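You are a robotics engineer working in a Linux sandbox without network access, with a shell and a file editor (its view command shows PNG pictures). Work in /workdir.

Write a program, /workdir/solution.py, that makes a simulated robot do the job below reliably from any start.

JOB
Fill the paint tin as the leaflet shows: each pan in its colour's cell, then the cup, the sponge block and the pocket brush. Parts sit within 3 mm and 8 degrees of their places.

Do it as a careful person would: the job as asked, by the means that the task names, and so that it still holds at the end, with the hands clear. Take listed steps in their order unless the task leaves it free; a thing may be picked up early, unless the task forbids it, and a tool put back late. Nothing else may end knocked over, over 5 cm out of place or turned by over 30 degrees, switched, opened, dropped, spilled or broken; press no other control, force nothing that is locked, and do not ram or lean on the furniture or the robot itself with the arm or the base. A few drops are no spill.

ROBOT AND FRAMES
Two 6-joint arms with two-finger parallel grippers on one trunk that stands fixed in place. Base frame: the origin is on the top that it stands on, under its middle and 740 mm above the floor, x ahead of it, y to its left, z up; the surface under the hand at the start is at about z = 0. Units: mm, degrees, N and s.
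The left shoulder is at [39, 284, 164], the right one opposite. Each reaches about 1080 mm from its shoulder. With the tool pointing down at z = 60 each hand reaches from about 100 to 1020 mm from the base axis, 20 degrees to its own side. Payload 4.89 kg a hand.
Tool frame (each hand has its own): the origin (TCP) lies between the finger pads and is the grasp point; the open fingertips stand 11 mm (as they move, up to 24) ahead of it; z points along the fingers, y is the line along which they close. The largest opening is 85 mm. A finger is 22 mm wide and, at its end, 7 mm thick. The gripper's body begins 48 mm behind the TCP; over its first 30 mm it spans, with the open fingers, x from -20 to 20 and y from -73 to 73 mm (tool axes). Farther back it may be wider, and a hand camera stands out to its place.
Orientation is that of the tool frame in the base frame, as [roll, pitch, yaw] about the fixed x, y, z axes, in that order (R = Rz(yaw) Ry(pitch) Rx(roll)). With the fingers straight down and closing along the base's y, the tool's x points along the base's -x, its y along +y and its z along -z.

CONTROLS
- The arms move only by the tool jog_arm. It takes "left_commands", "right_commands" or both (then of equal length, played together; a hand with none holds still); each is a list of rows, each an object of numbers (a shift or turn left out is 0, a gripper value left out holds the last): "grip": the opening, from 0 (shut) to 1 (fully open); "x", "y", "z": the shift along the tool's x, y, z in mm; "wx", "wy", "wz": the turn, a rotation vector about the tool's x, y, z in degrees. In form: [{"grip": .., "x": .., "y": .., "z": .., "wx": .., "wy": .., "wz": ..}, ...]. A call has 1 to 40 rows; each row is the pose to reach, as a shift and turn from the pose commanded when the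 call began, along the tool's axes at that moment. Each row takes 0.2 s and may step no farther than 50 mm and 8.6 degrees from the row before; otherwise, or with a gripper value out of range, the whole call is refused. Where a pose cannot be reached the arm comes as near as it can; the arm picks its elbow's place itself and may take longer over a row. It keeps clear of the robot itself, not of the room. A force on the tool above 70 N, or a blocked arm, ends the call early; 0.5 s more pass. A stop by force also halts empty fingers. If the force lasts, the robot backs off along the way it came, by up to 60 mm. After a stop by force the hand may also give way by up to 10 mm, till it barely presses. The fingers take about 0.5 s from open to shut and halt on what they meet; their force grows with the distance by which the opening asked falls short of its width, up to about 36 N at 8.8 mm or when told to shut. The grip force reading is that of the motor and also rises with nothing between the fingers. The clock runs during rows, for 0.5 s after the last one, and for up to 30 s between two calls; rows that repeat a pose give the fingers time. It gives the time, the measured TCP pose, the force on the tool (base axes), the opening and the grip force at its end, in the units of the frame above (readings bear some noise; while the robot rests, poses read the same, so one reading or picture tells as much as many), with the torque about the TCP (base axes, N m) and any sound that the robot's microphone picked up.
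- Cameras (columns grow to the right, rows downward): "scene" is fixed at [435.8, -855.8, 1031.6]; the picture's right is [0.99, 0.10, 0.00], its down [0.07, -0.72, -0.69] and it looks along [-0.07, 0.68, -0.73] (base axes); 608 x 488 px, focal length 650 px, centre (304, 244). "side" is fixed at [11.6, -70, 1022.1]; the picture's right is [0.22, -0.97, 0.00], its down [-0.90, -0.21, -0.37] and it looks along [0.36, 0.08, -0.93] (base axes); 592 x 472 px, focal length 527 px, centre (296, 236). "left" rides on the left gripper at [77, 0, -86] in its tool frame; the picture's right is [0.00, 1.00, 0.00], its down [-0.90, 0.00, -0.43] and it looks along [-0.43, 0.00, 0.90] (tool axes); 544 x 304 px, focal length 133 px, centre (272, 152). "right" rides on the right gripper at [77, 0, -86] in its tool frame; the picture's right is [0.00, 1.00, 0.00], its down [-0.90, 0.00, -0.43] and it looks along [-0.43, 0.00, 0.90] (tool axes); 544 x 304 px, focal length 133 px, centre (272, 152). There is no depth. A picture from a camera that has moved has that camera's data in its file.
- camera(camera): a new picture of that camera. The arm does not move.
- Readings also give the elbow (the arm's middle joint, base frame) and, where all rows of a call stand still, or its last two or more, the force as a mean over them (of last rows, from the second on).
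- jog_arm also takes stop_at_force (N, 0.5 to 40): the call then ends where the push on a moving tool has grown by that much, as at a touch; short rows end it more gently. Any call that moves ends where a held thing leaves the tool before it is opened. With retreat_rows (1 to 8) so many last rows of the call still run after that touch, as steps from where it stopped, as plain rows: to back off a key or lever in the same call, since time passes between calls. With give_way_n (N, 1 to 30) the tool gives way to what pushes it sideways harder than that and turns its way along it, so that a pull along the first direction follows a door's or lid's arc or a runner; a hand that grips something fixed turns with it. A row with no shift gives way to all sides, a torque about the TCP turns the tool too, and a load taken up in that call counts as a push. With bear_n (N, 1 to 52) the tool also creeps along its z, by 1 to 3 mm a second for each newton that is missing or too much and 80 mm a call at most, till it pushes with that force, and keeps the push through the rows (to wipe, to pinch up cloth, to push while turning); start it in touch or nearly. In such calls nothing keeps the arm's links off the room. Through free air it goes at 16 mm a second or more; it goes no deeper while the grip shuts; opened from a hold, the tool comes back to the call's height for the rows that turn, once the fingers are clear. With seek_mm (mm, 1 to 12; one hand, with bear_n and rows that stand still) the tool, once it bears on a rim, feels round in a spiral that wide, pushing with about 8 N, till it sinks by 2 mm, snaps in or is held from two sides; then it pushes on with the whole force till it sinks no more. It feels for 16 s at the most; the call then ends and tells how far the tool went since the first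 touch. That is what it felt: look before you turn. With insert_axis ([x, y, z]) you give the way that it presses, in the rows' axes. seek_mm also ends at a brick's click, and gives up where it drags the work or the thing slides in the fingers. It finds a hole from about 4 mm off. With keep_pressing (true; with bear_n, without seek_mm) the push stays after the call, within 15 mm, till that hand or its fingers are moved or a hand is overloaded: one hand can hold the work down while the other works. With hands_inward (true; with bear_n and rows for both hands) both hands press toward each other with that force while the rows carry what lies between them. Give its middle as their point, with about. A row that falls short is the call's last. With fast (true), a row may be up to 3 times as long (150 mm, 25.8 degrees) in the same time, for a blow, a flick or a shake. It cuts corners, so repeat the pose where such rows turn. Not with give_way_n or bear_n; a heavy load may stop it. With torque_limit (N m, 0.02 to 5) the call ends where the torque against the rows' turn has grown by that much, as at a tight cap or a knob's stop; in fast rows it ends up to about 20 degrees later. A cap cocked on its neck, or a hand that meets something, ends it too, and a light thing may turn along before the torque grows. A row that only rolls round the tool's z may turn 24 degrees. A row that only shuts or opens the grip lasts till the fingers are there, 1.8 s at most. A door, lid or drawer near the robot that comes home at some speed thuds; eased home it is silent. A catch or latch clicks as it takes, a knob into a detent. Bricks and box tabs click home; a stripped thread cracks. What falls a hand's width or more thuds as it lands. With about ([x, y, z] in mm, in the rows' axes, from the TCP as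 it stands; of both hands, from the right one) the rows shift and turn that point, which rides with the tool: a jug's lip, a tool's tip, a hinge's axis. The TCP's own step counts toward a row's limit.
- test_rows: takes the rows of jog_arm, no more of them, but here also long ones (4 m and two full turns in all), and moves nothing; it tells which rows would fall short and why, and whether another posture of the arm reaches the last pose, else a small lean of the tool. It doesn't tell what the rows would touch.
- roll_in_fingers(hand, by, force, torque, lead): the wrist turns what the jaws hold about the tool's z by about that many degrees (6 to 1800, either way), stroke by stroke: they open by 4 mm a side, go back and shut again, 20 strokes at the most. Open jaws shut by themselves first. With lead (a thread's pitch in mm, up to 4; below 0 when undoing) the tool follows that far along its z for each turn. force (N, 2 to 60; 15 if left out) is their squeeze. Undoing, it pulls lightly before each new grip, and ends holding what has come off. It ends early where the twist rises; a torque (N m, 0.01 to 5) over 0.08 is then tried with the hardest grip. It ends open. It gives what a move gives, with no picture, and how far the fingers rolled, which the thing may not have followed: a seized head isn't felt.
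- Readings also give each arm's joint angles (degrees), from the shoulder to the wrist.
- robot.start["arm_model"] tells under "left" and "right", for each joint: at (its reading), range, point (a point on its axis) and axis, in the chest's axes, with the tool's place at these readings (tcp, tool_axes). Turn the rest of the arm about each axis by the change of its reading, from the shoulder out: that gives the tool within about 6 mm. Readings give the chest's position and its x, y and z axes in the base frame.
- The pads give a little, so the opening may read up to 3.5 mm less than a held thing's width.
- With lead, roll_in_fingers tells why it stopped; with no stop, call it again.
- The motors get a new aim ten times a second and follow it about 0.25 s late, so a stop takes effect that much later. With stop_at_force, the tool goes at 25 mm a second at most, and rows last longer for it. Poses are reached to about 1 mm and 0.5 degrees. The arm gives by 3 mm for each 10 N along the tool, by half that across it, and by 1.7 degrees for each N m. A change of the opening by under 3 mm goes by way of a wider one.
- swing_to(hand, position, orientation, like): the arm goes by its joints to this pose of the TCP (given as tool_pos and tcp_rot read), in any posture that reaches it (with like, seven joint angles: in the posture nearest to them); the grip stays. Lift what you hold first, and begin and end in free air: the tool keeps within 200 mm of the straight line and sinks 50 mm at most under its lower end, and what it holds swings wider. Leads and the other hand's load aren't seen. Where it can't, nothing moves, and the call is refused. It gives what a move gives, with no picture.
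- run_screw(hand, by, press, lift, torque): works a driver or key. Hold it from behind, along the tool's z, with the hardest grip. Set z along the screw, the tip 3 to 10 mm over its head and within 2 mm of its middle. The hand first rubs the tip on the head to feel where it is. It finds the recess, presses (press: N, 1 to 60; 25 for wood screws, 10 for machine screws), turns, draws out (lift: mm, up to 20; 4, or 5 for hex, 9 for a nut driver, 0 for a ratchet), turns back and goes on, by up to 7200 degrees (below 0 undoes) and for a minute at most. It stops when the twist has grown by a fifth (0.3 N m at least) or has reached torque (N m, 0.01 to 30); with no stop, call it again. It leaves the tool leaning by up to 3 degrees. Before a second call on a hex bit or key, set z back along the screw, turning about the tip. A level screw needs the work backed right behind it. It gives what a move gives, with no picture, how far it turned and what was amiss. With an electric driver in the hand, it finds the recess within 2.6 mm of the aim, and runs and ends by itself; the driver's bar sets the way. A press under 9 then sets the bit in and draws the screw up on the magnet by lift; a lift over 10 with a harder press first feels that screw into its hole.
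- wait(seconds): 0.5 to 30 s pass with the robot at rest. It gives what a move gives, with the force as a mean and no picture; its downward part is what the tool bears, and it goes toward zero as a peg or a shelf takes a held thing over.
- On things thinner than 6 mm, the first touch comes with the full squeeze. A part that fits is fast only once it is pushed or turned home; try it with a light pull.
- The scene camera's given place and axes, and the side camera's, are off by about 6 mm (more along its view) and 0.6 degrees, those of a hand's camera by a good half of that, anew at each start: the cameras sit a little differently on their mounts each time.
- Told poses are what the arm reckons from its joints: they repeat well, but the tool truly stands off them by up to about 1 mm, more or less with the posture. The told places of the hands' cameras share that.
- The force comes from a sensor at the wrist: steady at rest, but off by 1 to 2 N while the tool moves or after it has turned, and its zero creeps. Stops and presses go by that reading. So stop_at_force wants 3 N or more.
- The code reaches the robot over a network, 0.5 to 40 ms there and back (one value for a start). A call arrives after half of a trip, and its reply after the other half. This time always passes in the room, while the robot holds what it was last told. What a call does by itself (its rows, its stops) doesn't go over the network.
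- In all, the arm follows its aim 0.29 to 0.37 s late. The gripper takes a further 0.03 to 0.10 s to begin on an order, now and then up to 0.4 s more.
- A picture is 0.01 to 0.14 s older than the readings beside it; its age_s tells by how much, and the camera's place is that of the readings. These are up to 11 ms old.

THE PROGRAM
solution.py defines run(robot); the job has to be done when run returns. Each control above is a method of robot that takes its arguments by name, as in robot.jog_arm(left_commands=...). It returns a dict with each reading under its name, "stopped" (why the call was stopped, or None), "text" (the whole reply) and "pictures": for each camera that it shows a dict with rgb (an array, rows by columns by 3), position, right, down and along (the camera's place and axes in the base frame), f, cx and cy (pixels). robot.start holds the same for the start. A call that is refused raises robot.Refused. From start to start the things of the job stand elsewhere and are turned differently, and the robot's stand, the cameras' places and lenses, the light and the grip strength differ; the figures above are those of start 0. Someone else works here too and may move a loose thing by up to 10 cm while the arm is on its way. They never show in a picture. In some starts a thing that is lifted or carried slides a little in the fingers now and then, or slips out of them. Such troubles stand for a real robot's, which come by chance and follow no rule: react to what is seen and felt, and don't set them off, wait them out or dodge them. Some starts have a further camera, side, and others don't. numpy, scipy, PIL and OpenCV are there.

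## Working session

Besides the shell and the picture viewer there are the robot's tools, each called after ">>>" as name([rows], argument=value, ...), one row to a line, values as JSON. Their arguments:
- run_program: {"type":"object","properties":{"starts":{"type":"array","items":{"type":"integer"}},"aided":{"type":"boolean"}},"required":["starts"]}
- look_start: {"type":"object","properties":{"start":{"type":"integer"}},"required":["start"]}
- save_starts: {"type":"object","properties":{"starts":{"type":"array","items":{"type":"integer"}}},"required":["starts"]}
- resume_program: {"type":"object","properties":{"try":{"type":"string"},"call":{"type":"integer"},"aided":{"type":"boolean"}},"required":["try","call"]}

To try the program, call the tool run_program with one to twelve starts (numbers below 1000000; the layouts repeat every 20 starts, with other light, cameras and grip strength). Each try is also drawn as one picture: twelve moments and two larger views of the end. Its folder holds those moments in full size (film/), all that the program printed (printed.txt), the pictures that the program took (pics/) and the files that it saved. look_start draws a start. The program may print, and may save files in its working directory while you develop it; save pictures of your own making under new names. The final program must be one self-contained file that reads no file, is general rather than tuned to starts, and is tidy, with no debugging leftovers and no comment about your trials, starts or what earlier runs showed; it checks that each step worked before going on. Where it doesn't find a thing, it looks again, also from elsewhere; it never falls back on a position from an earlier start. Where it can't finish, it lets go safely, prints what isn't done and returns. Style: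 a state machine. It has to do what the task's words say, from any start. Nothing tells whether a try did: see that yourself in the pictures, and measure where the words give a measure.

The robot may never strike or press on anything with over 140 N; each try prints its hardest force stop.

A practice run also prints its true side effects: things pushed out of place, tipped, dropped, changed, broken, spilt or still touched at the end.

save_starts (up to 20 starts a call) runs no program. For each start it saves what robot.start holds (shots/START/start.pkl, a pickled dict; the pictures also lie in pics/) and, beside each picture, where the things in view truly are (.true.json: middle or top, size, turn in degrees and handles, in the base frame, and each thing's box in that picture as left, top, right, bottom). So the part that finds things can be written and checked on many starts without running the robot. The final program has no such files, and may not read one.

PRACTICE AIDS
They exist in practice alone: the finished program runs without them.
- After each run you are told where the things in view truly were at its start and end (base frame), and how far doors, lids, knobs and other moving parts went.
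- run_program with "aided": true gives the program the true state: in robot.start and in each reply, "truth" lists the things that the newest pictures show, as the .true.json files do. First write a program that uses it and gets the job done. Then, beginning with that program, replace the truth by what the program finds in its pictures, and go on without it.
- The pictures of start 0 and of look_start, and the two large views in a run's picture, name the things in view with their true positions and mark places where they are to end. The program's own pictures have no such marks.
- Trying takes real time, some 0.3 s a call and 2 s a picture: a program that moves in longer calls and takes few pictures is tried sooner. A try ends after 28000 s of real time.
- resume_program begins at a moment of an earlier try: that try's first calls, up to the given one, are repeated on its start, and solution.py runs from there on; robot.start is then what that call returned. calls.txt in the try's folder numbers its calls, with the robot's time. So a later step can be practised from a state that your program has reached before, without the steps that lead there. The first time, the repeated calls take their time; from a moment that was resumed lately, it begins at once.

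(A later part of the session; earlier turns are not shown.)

>>> run_program(starts=[611,633,656,677,698], aided=false)

```text
start 611: the program ran to its end; ended at 702 s after 659 calls; force stops 0; side effects: none; picture: runs/030_start611/film.png
truly, at the start (base frame, mm): white paint pan middle [430.0, -225.0, 17.0], turned -151.0 degrees; yellow paint pan middle [487.0, 436.0, 17.0], turned 96.0 degrees; orange paint pan middle [403.0, -89.0, 17.0], turned 22.0 degrees; red paint pan middle [398.0, 316.0, 17.0], turned -153.0 degrees; pink paint pan middle [310.0, -246.0, 17.0], turned 93.0 degrees; purple paint pan middle [255.0, 413.0, 17.0], turned -91.0 degrees; blue paint pan middle [354.0, -45.0, 17.0], turned 40.0 degrees; teal paint pan middle [427.0, 448.0, 17.0], turned -7.0 degrees; green paint pan middle [446.0, -308.0, 8.0], turned 135.0 degrees; brown paint pan middle [480.0, 249.0, 17.0], turned 152.0 degrees; grey paint pan middle [484.0, -31.0, 17.0], turned 100.0 degrees; black paint pan middle [225.0, 337.0, 17.0], turned 105.0 degrees; small water cup middle [452.0, -156.0, 20.0], turned -177.0 degrees; sponge block middle [386.0, -162.0, 18.0], turned 94.0 degrees; pocket brush middle [390.0, 409.0, 23.0], turned 90.0 degrees; leaflet middle [617.0, 107.0, 133.0], turned -91.0 degrees
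truly, at the end (base frame, mm): white paint pan middle [320.0, 185.0, 21.0], turned -90.0 degrees; yellow paint pan middle [321.0, 161.0, 21.0], turned 90.0 degrees; orange paint pan middle [320.0, 138.0, 21.0], turned 90.0 degrees; red paint pan middle [320.0, 113.0, 21.0], turned 90.0 degrees; pink paint pan middle [321.0, 90.0, 21.0], turned 90.0 degrees; purple paint pan middle [321.0, 65.0, 21.0], turned 90.0 degrees; blue paint pan middle [262.0, 186.0, 21.0], turned 91.0 degrees; teal paint pan middle [263.0, 162.0, 21.0], turned -90.0 degrees; green paint pan middle [263.0, 138.0, 21.0], turned -89.0 degrees; brown paint pan middle [263.0, 114.0, 21.0], turned 90.0 degrees; grey paint pan middle [262.0, 89.0, 21.0], turned 90.0 degrees; black paint pan middle [263.0, 66.0, 21.0], turned 90.0 degrees; small water cup middle [322.0, 22.0, 24.0], turned -105.0 degrees; sponge block middle [260.0, 22.0, 22.0], turned 90.0 degrees; pocket brush middle [292.0, 126.0, 27.0], turned 0.0 degrees; leaflet middle [617.0, 107.0, 133.0], turned -91.0 degrees
truly, parts that move: paint tin lid turns from 0 (shut) to 180 (open) degrees: 180 at the start, 180 to 180 on the way, 180 at the end
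The tin is filled.

start 633: the program ran to its end; ended at 766 s after 718 calls; force stops 0; side effects: none; picture: runs/030_start633/film.png
truly, at the start (base frame, mm): white paint pan middle [360.0, -110.0, 17.0], turned -74.0 degrees; yellow paint pan middle [480.0, 187.0, 17.0], turned 76.0 degrees; orange paint pan middle [402.0, -333.0, 8.0], turned 9.0 degrees; red paint pan middle [402.0, 263.0, 17.0], turned -156.0 degrees; pink paint pan middle [408.0, -246.0, 17.0], turned -161.0 degrees; purple paint pan middle [297.0, 362.0, 17.0], turned -65.0 degrees; blue paint pan middle [236.0, -125.0, 17.0], turned 61.0 degrees; teal paint pan middle [218.0, 196.0, 17.0], turned -117.0 degrees; green paint pan middle [510.0, -348.0, 8.0], turned 6.0 degrees; brown paint pan middle [311.0, 297.0, 17.0], turned -21.0 degrees; grey paint pan middle [518.0, -311.0, 10.0], turned -171.0 degrees; black paint pan middle [233.0, 318.0, 17.0], turned -111.0 degrees; small water cup middle [506.0, -233.0, 16.0], turned -38.0 degrees; sponge block middle [318.0, -265.0, 18.0], turned -34.0 degrees; pocket brush middle [390.0, 359.0, 23.0], turned 90.0 degrees; leaflet middle [620.0, 48.0, 133.0], turned -89.0 degrees
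truly, at the end (base frame, mm): white paint pan middle [319.0, 135.0, 21.0], turned -90.0 degrees; yellow paint pan middle [320.0, 112.0, 21.0], turned 90.0 degrees; orange paint pan middle [320.0, 87.0, 21.0], turned -90.0 degrees; red paint pan middle [320.0, 64.0, 21.0], turned 90.0 degrees; pink paint pan middle [319.0, 39.0, 21.0], turned -90.0 degrees; purple paint pan middle [320.0, 15.0, 21.0], turned -90.0 degrees; blue paint pan middle [261.0, 135.0, 21.0], turned 90.0 degrees; teal paint pan middle [262.0, 111.0, 21.0], turned -90.0 degrees; green paint pan middle [261.0, 87.0, 21.0], turned 90.0 degrees; brown paint pan middle [262.0, 64.0, 21.0], turned -90.0 degrees; grey paint pan middle [261.0, 39.0, 21.0], turned -90.0 degrees; black paint pan middle [261.0, 15.0, 21.0], turned 90.0 degrees; small water cup middle [322.0, -29.0, 24.0], turned 63.0 degrees; sponge block middle [259.0, -29.0, 22.0], turned 90.0 degrees; pocket brush middle [290.0, 76.0, 27.0], turned 0.0 degrees; leaflet middle [620.0, 48.0, 133.0], turned -89.0 degrees
truly, parts that move: paint tin lid turns from 0 (shut) to 180 (open) degrees: 180 at the start, 180 to 180 on the way, 180 at the end
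The tin is filled.

start 656: the program ran to its end; ended at 664 s after 639 calls; force stops 0; side effects: none; picture: runs/030_start656/film.png
truly, at the start (base frame, mm): white paint pan middle [357.0, -421.0, 8.0], turned -149.0 degrees; yellow paint pan middle [237.0, 226.0, 17.0], turned -76.0 degrees; orange paint pan middle [435.0, -294.0, 17.0], turned 12.0 degrees; red paint pan middle [285.0, 282.0, 17.0], turned -130.0 degrees; pink paint pan middle [478.0, -289.0, 17.0], turned 98.0 degrees; purple paint pan middle [388.0, 137.0, 17.0], turned 30.0 degrees; blue paint pan middle [415.0, -347.0, 17.0], turned 127.0 degrees; teal paint pan middle [489.0, 239.0, 17.0], turned -113.0 degrees; green paint pan middle [311.0, -308.0, 17.0], turned -133.0 degrees; brown paint pan middle [381.0, 261.0, 17.0], turned 53.0 degrees; grey paint pan middle [388.0, -127.0, 17.0], turned 101.0 degrees; black paint pan middle [368.0, 354.0, 17.0], turned 117.0 degrees; small water cup middle [246.0, -217.0, 20.0], turned 138.0 degrees; sponge block middle [360.0, -235.0, 18.0], turned 26.0 degrees; pocket brush middle [390.0, 309.0, 23.0], turned 90.0 degrees; leaflet middle [619.0, -32.0, 133.0], turned -92.0 degrees
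truly, at the end (base frame, mm): white paint pan middle [320.0, 85.0, 21.0], turned -90.0 degrees; yellow paint pan middle [319.0, 62.0, 21.0], turned -90.0 degrees; orange paint pan middle [320.0, 37.0, 21.0], turned 90.0 degrees; red paint pan middle [320.0, 14.0, 21.0], turned 90.0 degrees; pink paint pan middle [320.0, -11.0, 21.0], turned 90.0 degrees; purple paint pan middle [320.0, -34.0, 21.0], turned -90.0 degrees; blue paint pan middle [261.0, 85.0, 21.0], turned -90.0 degrees; teal paint pan middle [262.0, 62.0, 21.0], turned -90.0 degrees; green paint pan middle [261.0, 37.0, 21.0], turned -90.0 degrees; brown paint pan middle [262.0, 14.0, 21.0], turned -89.0 degrees; grey paint pan middle [262.0, -11.0, 21.0], turned 91.0 degrees; black paint pan middle [262.0, -34.0, 21.0], turned 90.0 degrees; small water cup middle [323.0, -79.0, 24.0], turned -161.0 degrees; sponge block middle [261.0, -79.0, 22.0], turned 90.0 degrees; pocket brush middle [291.0, 26.0, 27.0], turned 0.0 degrees
truly, parts that move: paint tin lid turns from 0 (shut) to 180 (open) degrees: 180 at the start, 180 to 180 on the way, 180 at the end
The tin is filled.

start 677: the program ran to its end; ended at 790 s after 726 calls; force stops 0; side effects: none; picture: runs/030_start677/film.png
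truly, at the start (base frame, mm): white paint pan middle [333.0, -436.0, 8.0], turned 106.0 degrees; yellow paint pan middle [224.0, 159.0, 17.0], turned 104.0 degrees; orange paint pan middle [228.0, -204.0, 17.0], turned 43.0 degrees; red paint pan middle [285.0, 288.0, 17.0], turned 40.0 degrees; pink paint pan middle [353.0, -210.0, 17.0], turned -153.0 degrees; purple paint pan middle [569.0, 242.0, 8.0], turned -92.0 degrees; blue paint pan middle [463.0, -159.0, 17.0], turned 108.0 degrees; teal paint pan middle [380.0, 378.0, 8.0], turned -105.0 degrees; green paint pan middle [386.0, -293.0, 17.0], turned 58.0 degrees; brown paint pan middle [345.0, 207.0, 17.0], turned -70.0 degrees; grey paint pan middle [272.0, -242.0, 17.0], turned -18.0 degrees; black paint pan middle [222.0, 208.0, 17.0], turned -54.0 degrees; small water cup middle [472.0, -372.0, 16.0], turned 81.0 degrees; sponge block middle [324.0, -345.0, 18.0], turned -157.0 degrees; pocket brush middle [390.0, 309.0, 23.0], turned 90.0 degrees; leaflet middle [621.0, -29.0, 133.0], turned -89.0 degrees
truly, at the end (base frame, mm): white paint pan middle [320.0, 85.0, 21.0], turned -90.0 degrees; yellow paint pan middle [320.0, 61.0, 21.0], turned 90.0 degrees; orange paint pan middle [320.0, 38.0, 21.0], turned 90.0 degrees; red paint pan middle [321.0, 13.0, 21.0], turned -90.0 degrees; pink paint pan middle [320.0, -10.0, 21.0], turned -90.0 degrees; purple paint pan middle [320.0, -35.0, 21.0], turned -90.0 degrees; blue paint pan middle [263.0, 86.0, 21.0], turned -90.0 degrees; teal paint pan middle [262.0, 61.0, 21.0], turned -90.0 degrees; green paint pan middle [262.0, 38.0, 21.0], turned 90.0 degrees; brown paint pan middle [262.0, 13.0, 21.0], turned -90.0 degrees; grey paint pan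 middle [262.0, -11.0, 21.0], turned -90.0 degrees; black paint pan middle [262.0, -34.0, 21.0], turned -90.0 degrees; small water cup middle [323.0, -78.0, 24.0], turned -78.0 degrees; sponge block middle [259.0, -79.0, 22.0], turned -90.0 degrees; pocket brush middle [291.0, 25.0, 27.0], turned 0.0 degrees
truly, parts that move: paint tin lid turns from 0 (shut) to 180 (open) degrees: 180 at the start, 180 to 180 on the way, 180 at the end
carry (white): the fingers are 19.5 mm apart and don't hold it
The tin is filled.

start 698: the program ran to its end; ended at 878 s after 731 calls; force stops 0; side effects: none; picture: runs/030_start698/film.png
truly, at the start (base frame, mm): white paint pan middle [248.0, -202.0, 17.0], turned 70.0 degrees; yellow paint pan middle [233.0, 172.0, 17.0], turned -51.0 degrees; orange paint pan middle [414.0, -259.0, 17.0], turned 6.0 degrees; red paint pan middle [369.0, 409.0, 8.0], turned -36.0 degrees; pink paint pan middle [439.0, -130.0, 17.0], turned 101.0 degrees; purple paint pan middle [428.0, 359.0, 17.0], turned -18.0 degrees; blue paint pan middle [243.0, -324.0, 17.0], turned -167.0 degrees; teal paint pan middle [217.0, 301.0, 17.0], turned 72.0 degrees; green paint pan middle [171.0, -159.0, 17.0], turned 21.0 degrees; brown paint pan middle [521.0, 287.0, 8.0], turned -14.0 degrees; grey paint pan middle [398.0, -146.0, 17.0], turned -171.0 degrees; black paint pan middle [168.0, 154.0, 17.0], turned 160.0 degrees; small water cup middle [304.0, -429.0, 11.0], turned 21.0 degrees; sponge block middle [365.0, -404.0, 9.0], turned -93.0 degrees; pocket brush middle [340.0, 309.0, 23.0], turned 90.0 degrees; leaflet middle [570.0, 0.0, 133.0], turned -90.0 degrees
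truly, at the end (base frame, mm): white paint pan middle [270.0, 86.0, 21.0], turned 90.0 degrees; yellow paint pan middle [270.0, 61.0, 21.0], turned -90.0 degrees; orange paint pan middle [270.0, 38.0, 21.0], turned 90.0 degrees; red paint pan middle [269.0, 13.0, 21.0], turned -90.0 degrees; pink paint pan middle [270.0, -10.0, 21.0], turned -90.0 degrees; purple paint pan middle [269.0, -34.0, 21.0], turned -90.0 degrees; blue paint pan middle [211.0, 86.0, 21.0], turned 90.0 degrees; teal paint pan middle [211.0, 61.0, 21.0], turned -90.0 degrees; green paint pan middle [212.0, 38.0, 21.0], turned 90.0 degrees; brown paint pan middle [212.0, 13.0, 21.0], turned -90.0 degrees; grey paint pan middle [212.0, -10.0, 21.0], turned 90.0 degrees; black paint pan middle [211.0, -35.0, 21.0], turned 90.0 degrees; small water cup middle [272.0, -79.0, 24.0], turned 150.0 degrees; sponge block middle [210.0, -78.0, 22.0], turned 90.0 degrees; pocket brush middle [240.0, 25.0, 27.0], turned 0.0 degrees; leaflet middle [570.0, 0.0, 133.0], turned -90.0 degrees
truly, parts that move: paint tin lid turns from 0 (shut) to 180 (open) degrees: 180 at the start, 180 to 180 on the way, 180 at the end
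carry (teal): the fingers are 9.5 mm apart and don't hold it
The tin is filled.
```

```bash
cd /workdir; python3 - <<'E'
import re
s=open('measure.py').read()
add='''611:"320 185 -90;321 161 90;320 138 90;320 113 90;321 90 90;321 65 90;262 186 91;263 162 -90;263 138 -89;263 114 90;262 89 90;263 66 90;322 22 0;260 22 90;292 126 0",
633:"319 135 -90;320 112 90;320 87 -90;320 64 90;319 39 -90;320 15 -90;261 135 90;262 111 -90;261 87 90;262 64 -90;261 39 -90;261 15 90;322 -29 0;259 -29 90;290 76 0",
656:"320 85 -90;319 62 -90;320 37 90;320 14 90;320 -11 90;320 -34 -90;261 85 -90;262 62 -90;261 37 -90;262 14 -89;262 -11 91;262 -34 90;323 -79 0;261 -79 90;291 26 0",
677:"320 85 -90;320 61 90;320 38 90;321 13 -90;320 -10 -90;320 -35 -90;263 86 -90;262 61 -90;262 38 90;262 13 -90;262 -11 -90;262 -34 -90;323 -78 0;259 -79 -90;291 25 0",
698:"270 86 90;270 61 -90;270 38 90;269 13 -90;270 -10 -90;269 -34 -90;211 86 90;211 61 -90;212 38 90;212 13 -90;212 -10 90;211 -35 90;272 -79 0;210 -78 90;240 25 0",
304:'''
s=s.replace('304:',add,1)
open('measure.py','w').write(s)
E
python3 measure.py; ls runs/029*/ runs/030*/; for d in runs/027* runs/028* runs/029* runs/030*; do echo "== $d"; cat $d/printed.txt; done; cmp solution.py clean_027.py && echo same; grep -n -i -E "open\(|truth|pickle|imwrite|start [0-9]|trial|debug" solution.py | head
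```

```text
611 tin at [291.5  99.8] worst 1.0 cup brush 0.6 turn 1.0
633 tin at [290.4  49.5] worst 0.9 yellow brush 0.6 turn 0.0
656 tin at [ 2.906e+02 -2.000e-01] worst 1.4 sponge block brush 0.5 turn 1.0
677 tin at [291.   -0.3] worst 1.4 sponge block brush 0.7 turn 0.0
698 tin at [ 2.405e+02 -2.000e-01] worst 1.0 brush brush 1.0 turn 0.0
304 tin at [240.9 101.2] worst 0.9 pink brush 0.2 turn 1.0
325 tin at [291.1  48.8] worst 1.2 brush brush 1.2 turn 0.0
352 tin at [240.   -0.4] worst 1.0 brush brush 1.0 turn 0.0
366 tin at [291.   99.8] worst 1.1 sponge block brush 0.8 turn 0.0
387 tin at [240.9 -99.8] worst 0.9 sponge block brush 0.2 turn 0.0
403 tin at [291.4  50.7] worst 0.8 sponge block brush 0.8 turn 0.0
430 tin at [290.9  49.5] worst 1.5 brush brush 1.5 turn 1.0
459 tin at [240.5   0.3] worst 1.0 blue brush 0.6 turn 0.0
475 tin at [290.   50.1] worst 1.1 sponge block brush 1.0 turn 0.0
494 tin at [240.9  99.8] worst 0.6 cup brush 0.3 turn 1.0
runs/029_start500/:
calls.txt
film
film.png
pics
printed.txt
solution.py

runs/029_start521/:
calls.txt
film
film.png
pics
printed.txt
solution.py

runs/029_start542/:
calls.txt
film
film.png
pics
printed.txt
solution.py

runs/029_start568/:
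calls.txt
film
film.png
pics
printed.txt
solution.py

runs/029_start589/:
calls.txt
film
film.png
pics
printed.txt
solution.py

runs/030_start611/:
calls.txt
film
film.png
pics
printed.txt
solution.py

runs/030_start633/:
calls.txt
film
film.png
pics
printed.txt
solution.py

runs/030_start656/:
calls.txt
film
film.png
pics
printed.txt
solution.py

runs/030_start677/:
calls.txt
film
film.png
pics
printed.txt
solution.py

runs/030_start698/:
calls.txt
film
film.png
pics
printed.txt
solution.py
== runs/027_start304
The tin is filled.
== runs/027_start325
pick (white): it isn't where it was seen
carry (white): no clear way with it in the hand
carry (white): no clear way with it in the hand
carry (white): the fingers are 20.1 mm apart and don't hold it
The tin is filled.
== runs/027_start352
The tin is filled.
== runs/027_start366
The tin is filled.
== runs/027_start387
carry (grey): the fingers are 8.4 mm apart and don't hold it
The tin is filled.
== runs/028_start403
carry (teal): the fingers are 8.4 mm apart and don't hold it
The tin is filled.
== runs/028_start430
carry (white): the fingers are 19.6 mm apart and don't hold it
carry (teal): the fingers are 8.4 mm apart and don't hold it
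The tin is filled.
== runs/028_start459
The tin is filled.
== runs/028_start475
The tin is filled.
== runs/028_start494
carry (purple): the fingers are 8.8 mm apart and don't hold it
The tin is filled.
== runs/029_start500
The tin is filled.
== runs/029_start521
The tin is filled.
== runs/029_start542
The tin is filled.
== runs/029_start568
carry (yellow): the fingers are 9.6 mm apart and don't hold it
carry (yellow): the fingers are 20.5 mm apart and don't hold it
carry (yellow): the fingers are 8.9 mm apart and don't hold it
The tin is filled.
== runs/029_start589
The tin is filled.
== runs/030_start611
The tin is filled.
== runs/030_start633
The tin is filled.
== runs/030_start656
The tin is filled.
== runs/030_start677
carry (white): the fingers are 19.5 mm apart and don't hold it
The tin is filled.
== runs/030_start698
carry (teal): the fingers are 9.5 mm apart and don't hold it
The tin is filled.
same
```

View /workdir/runs/030_start698/film.png

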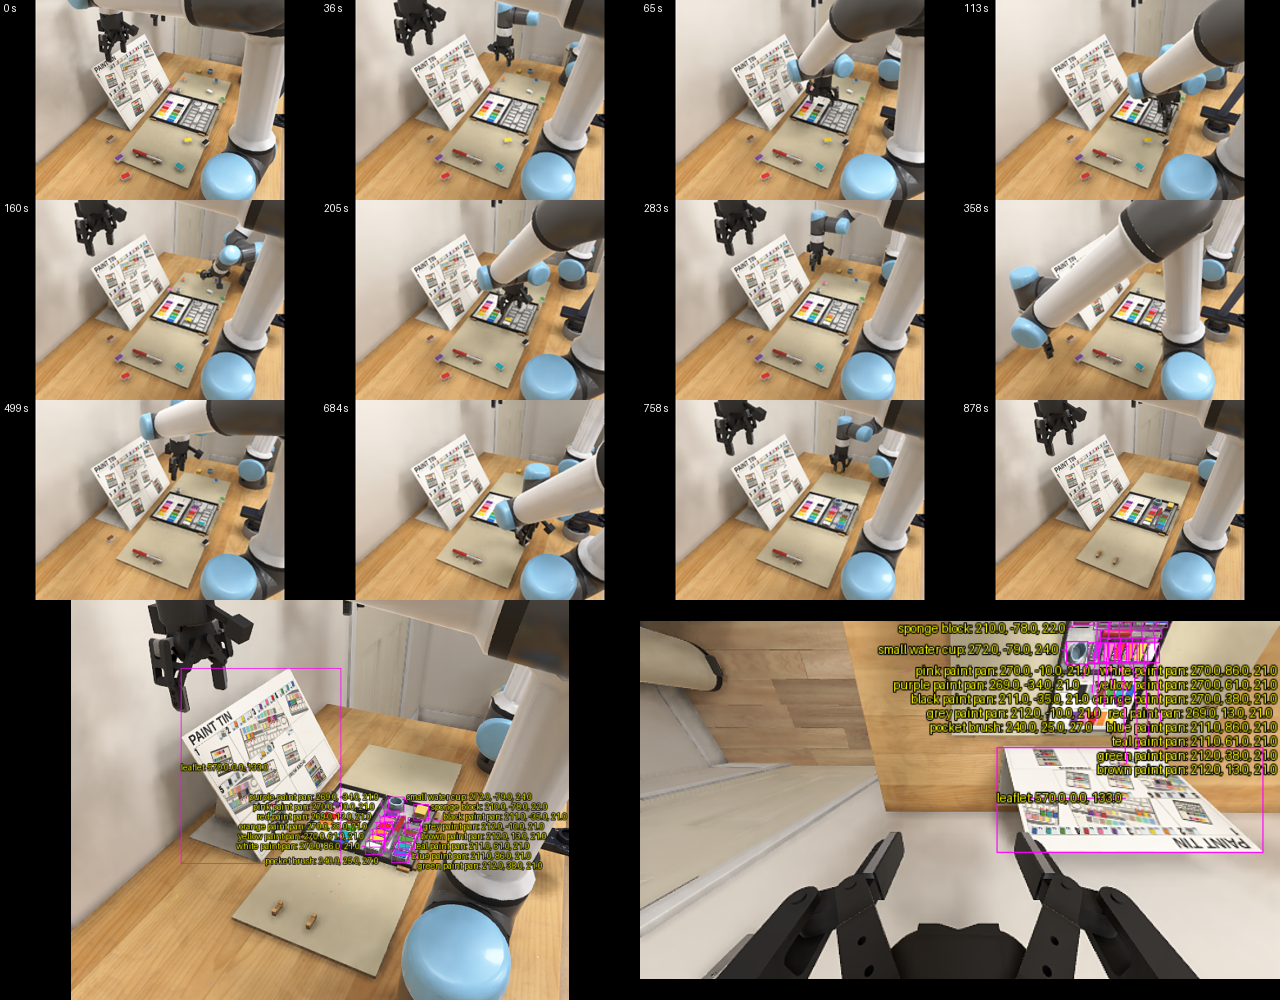

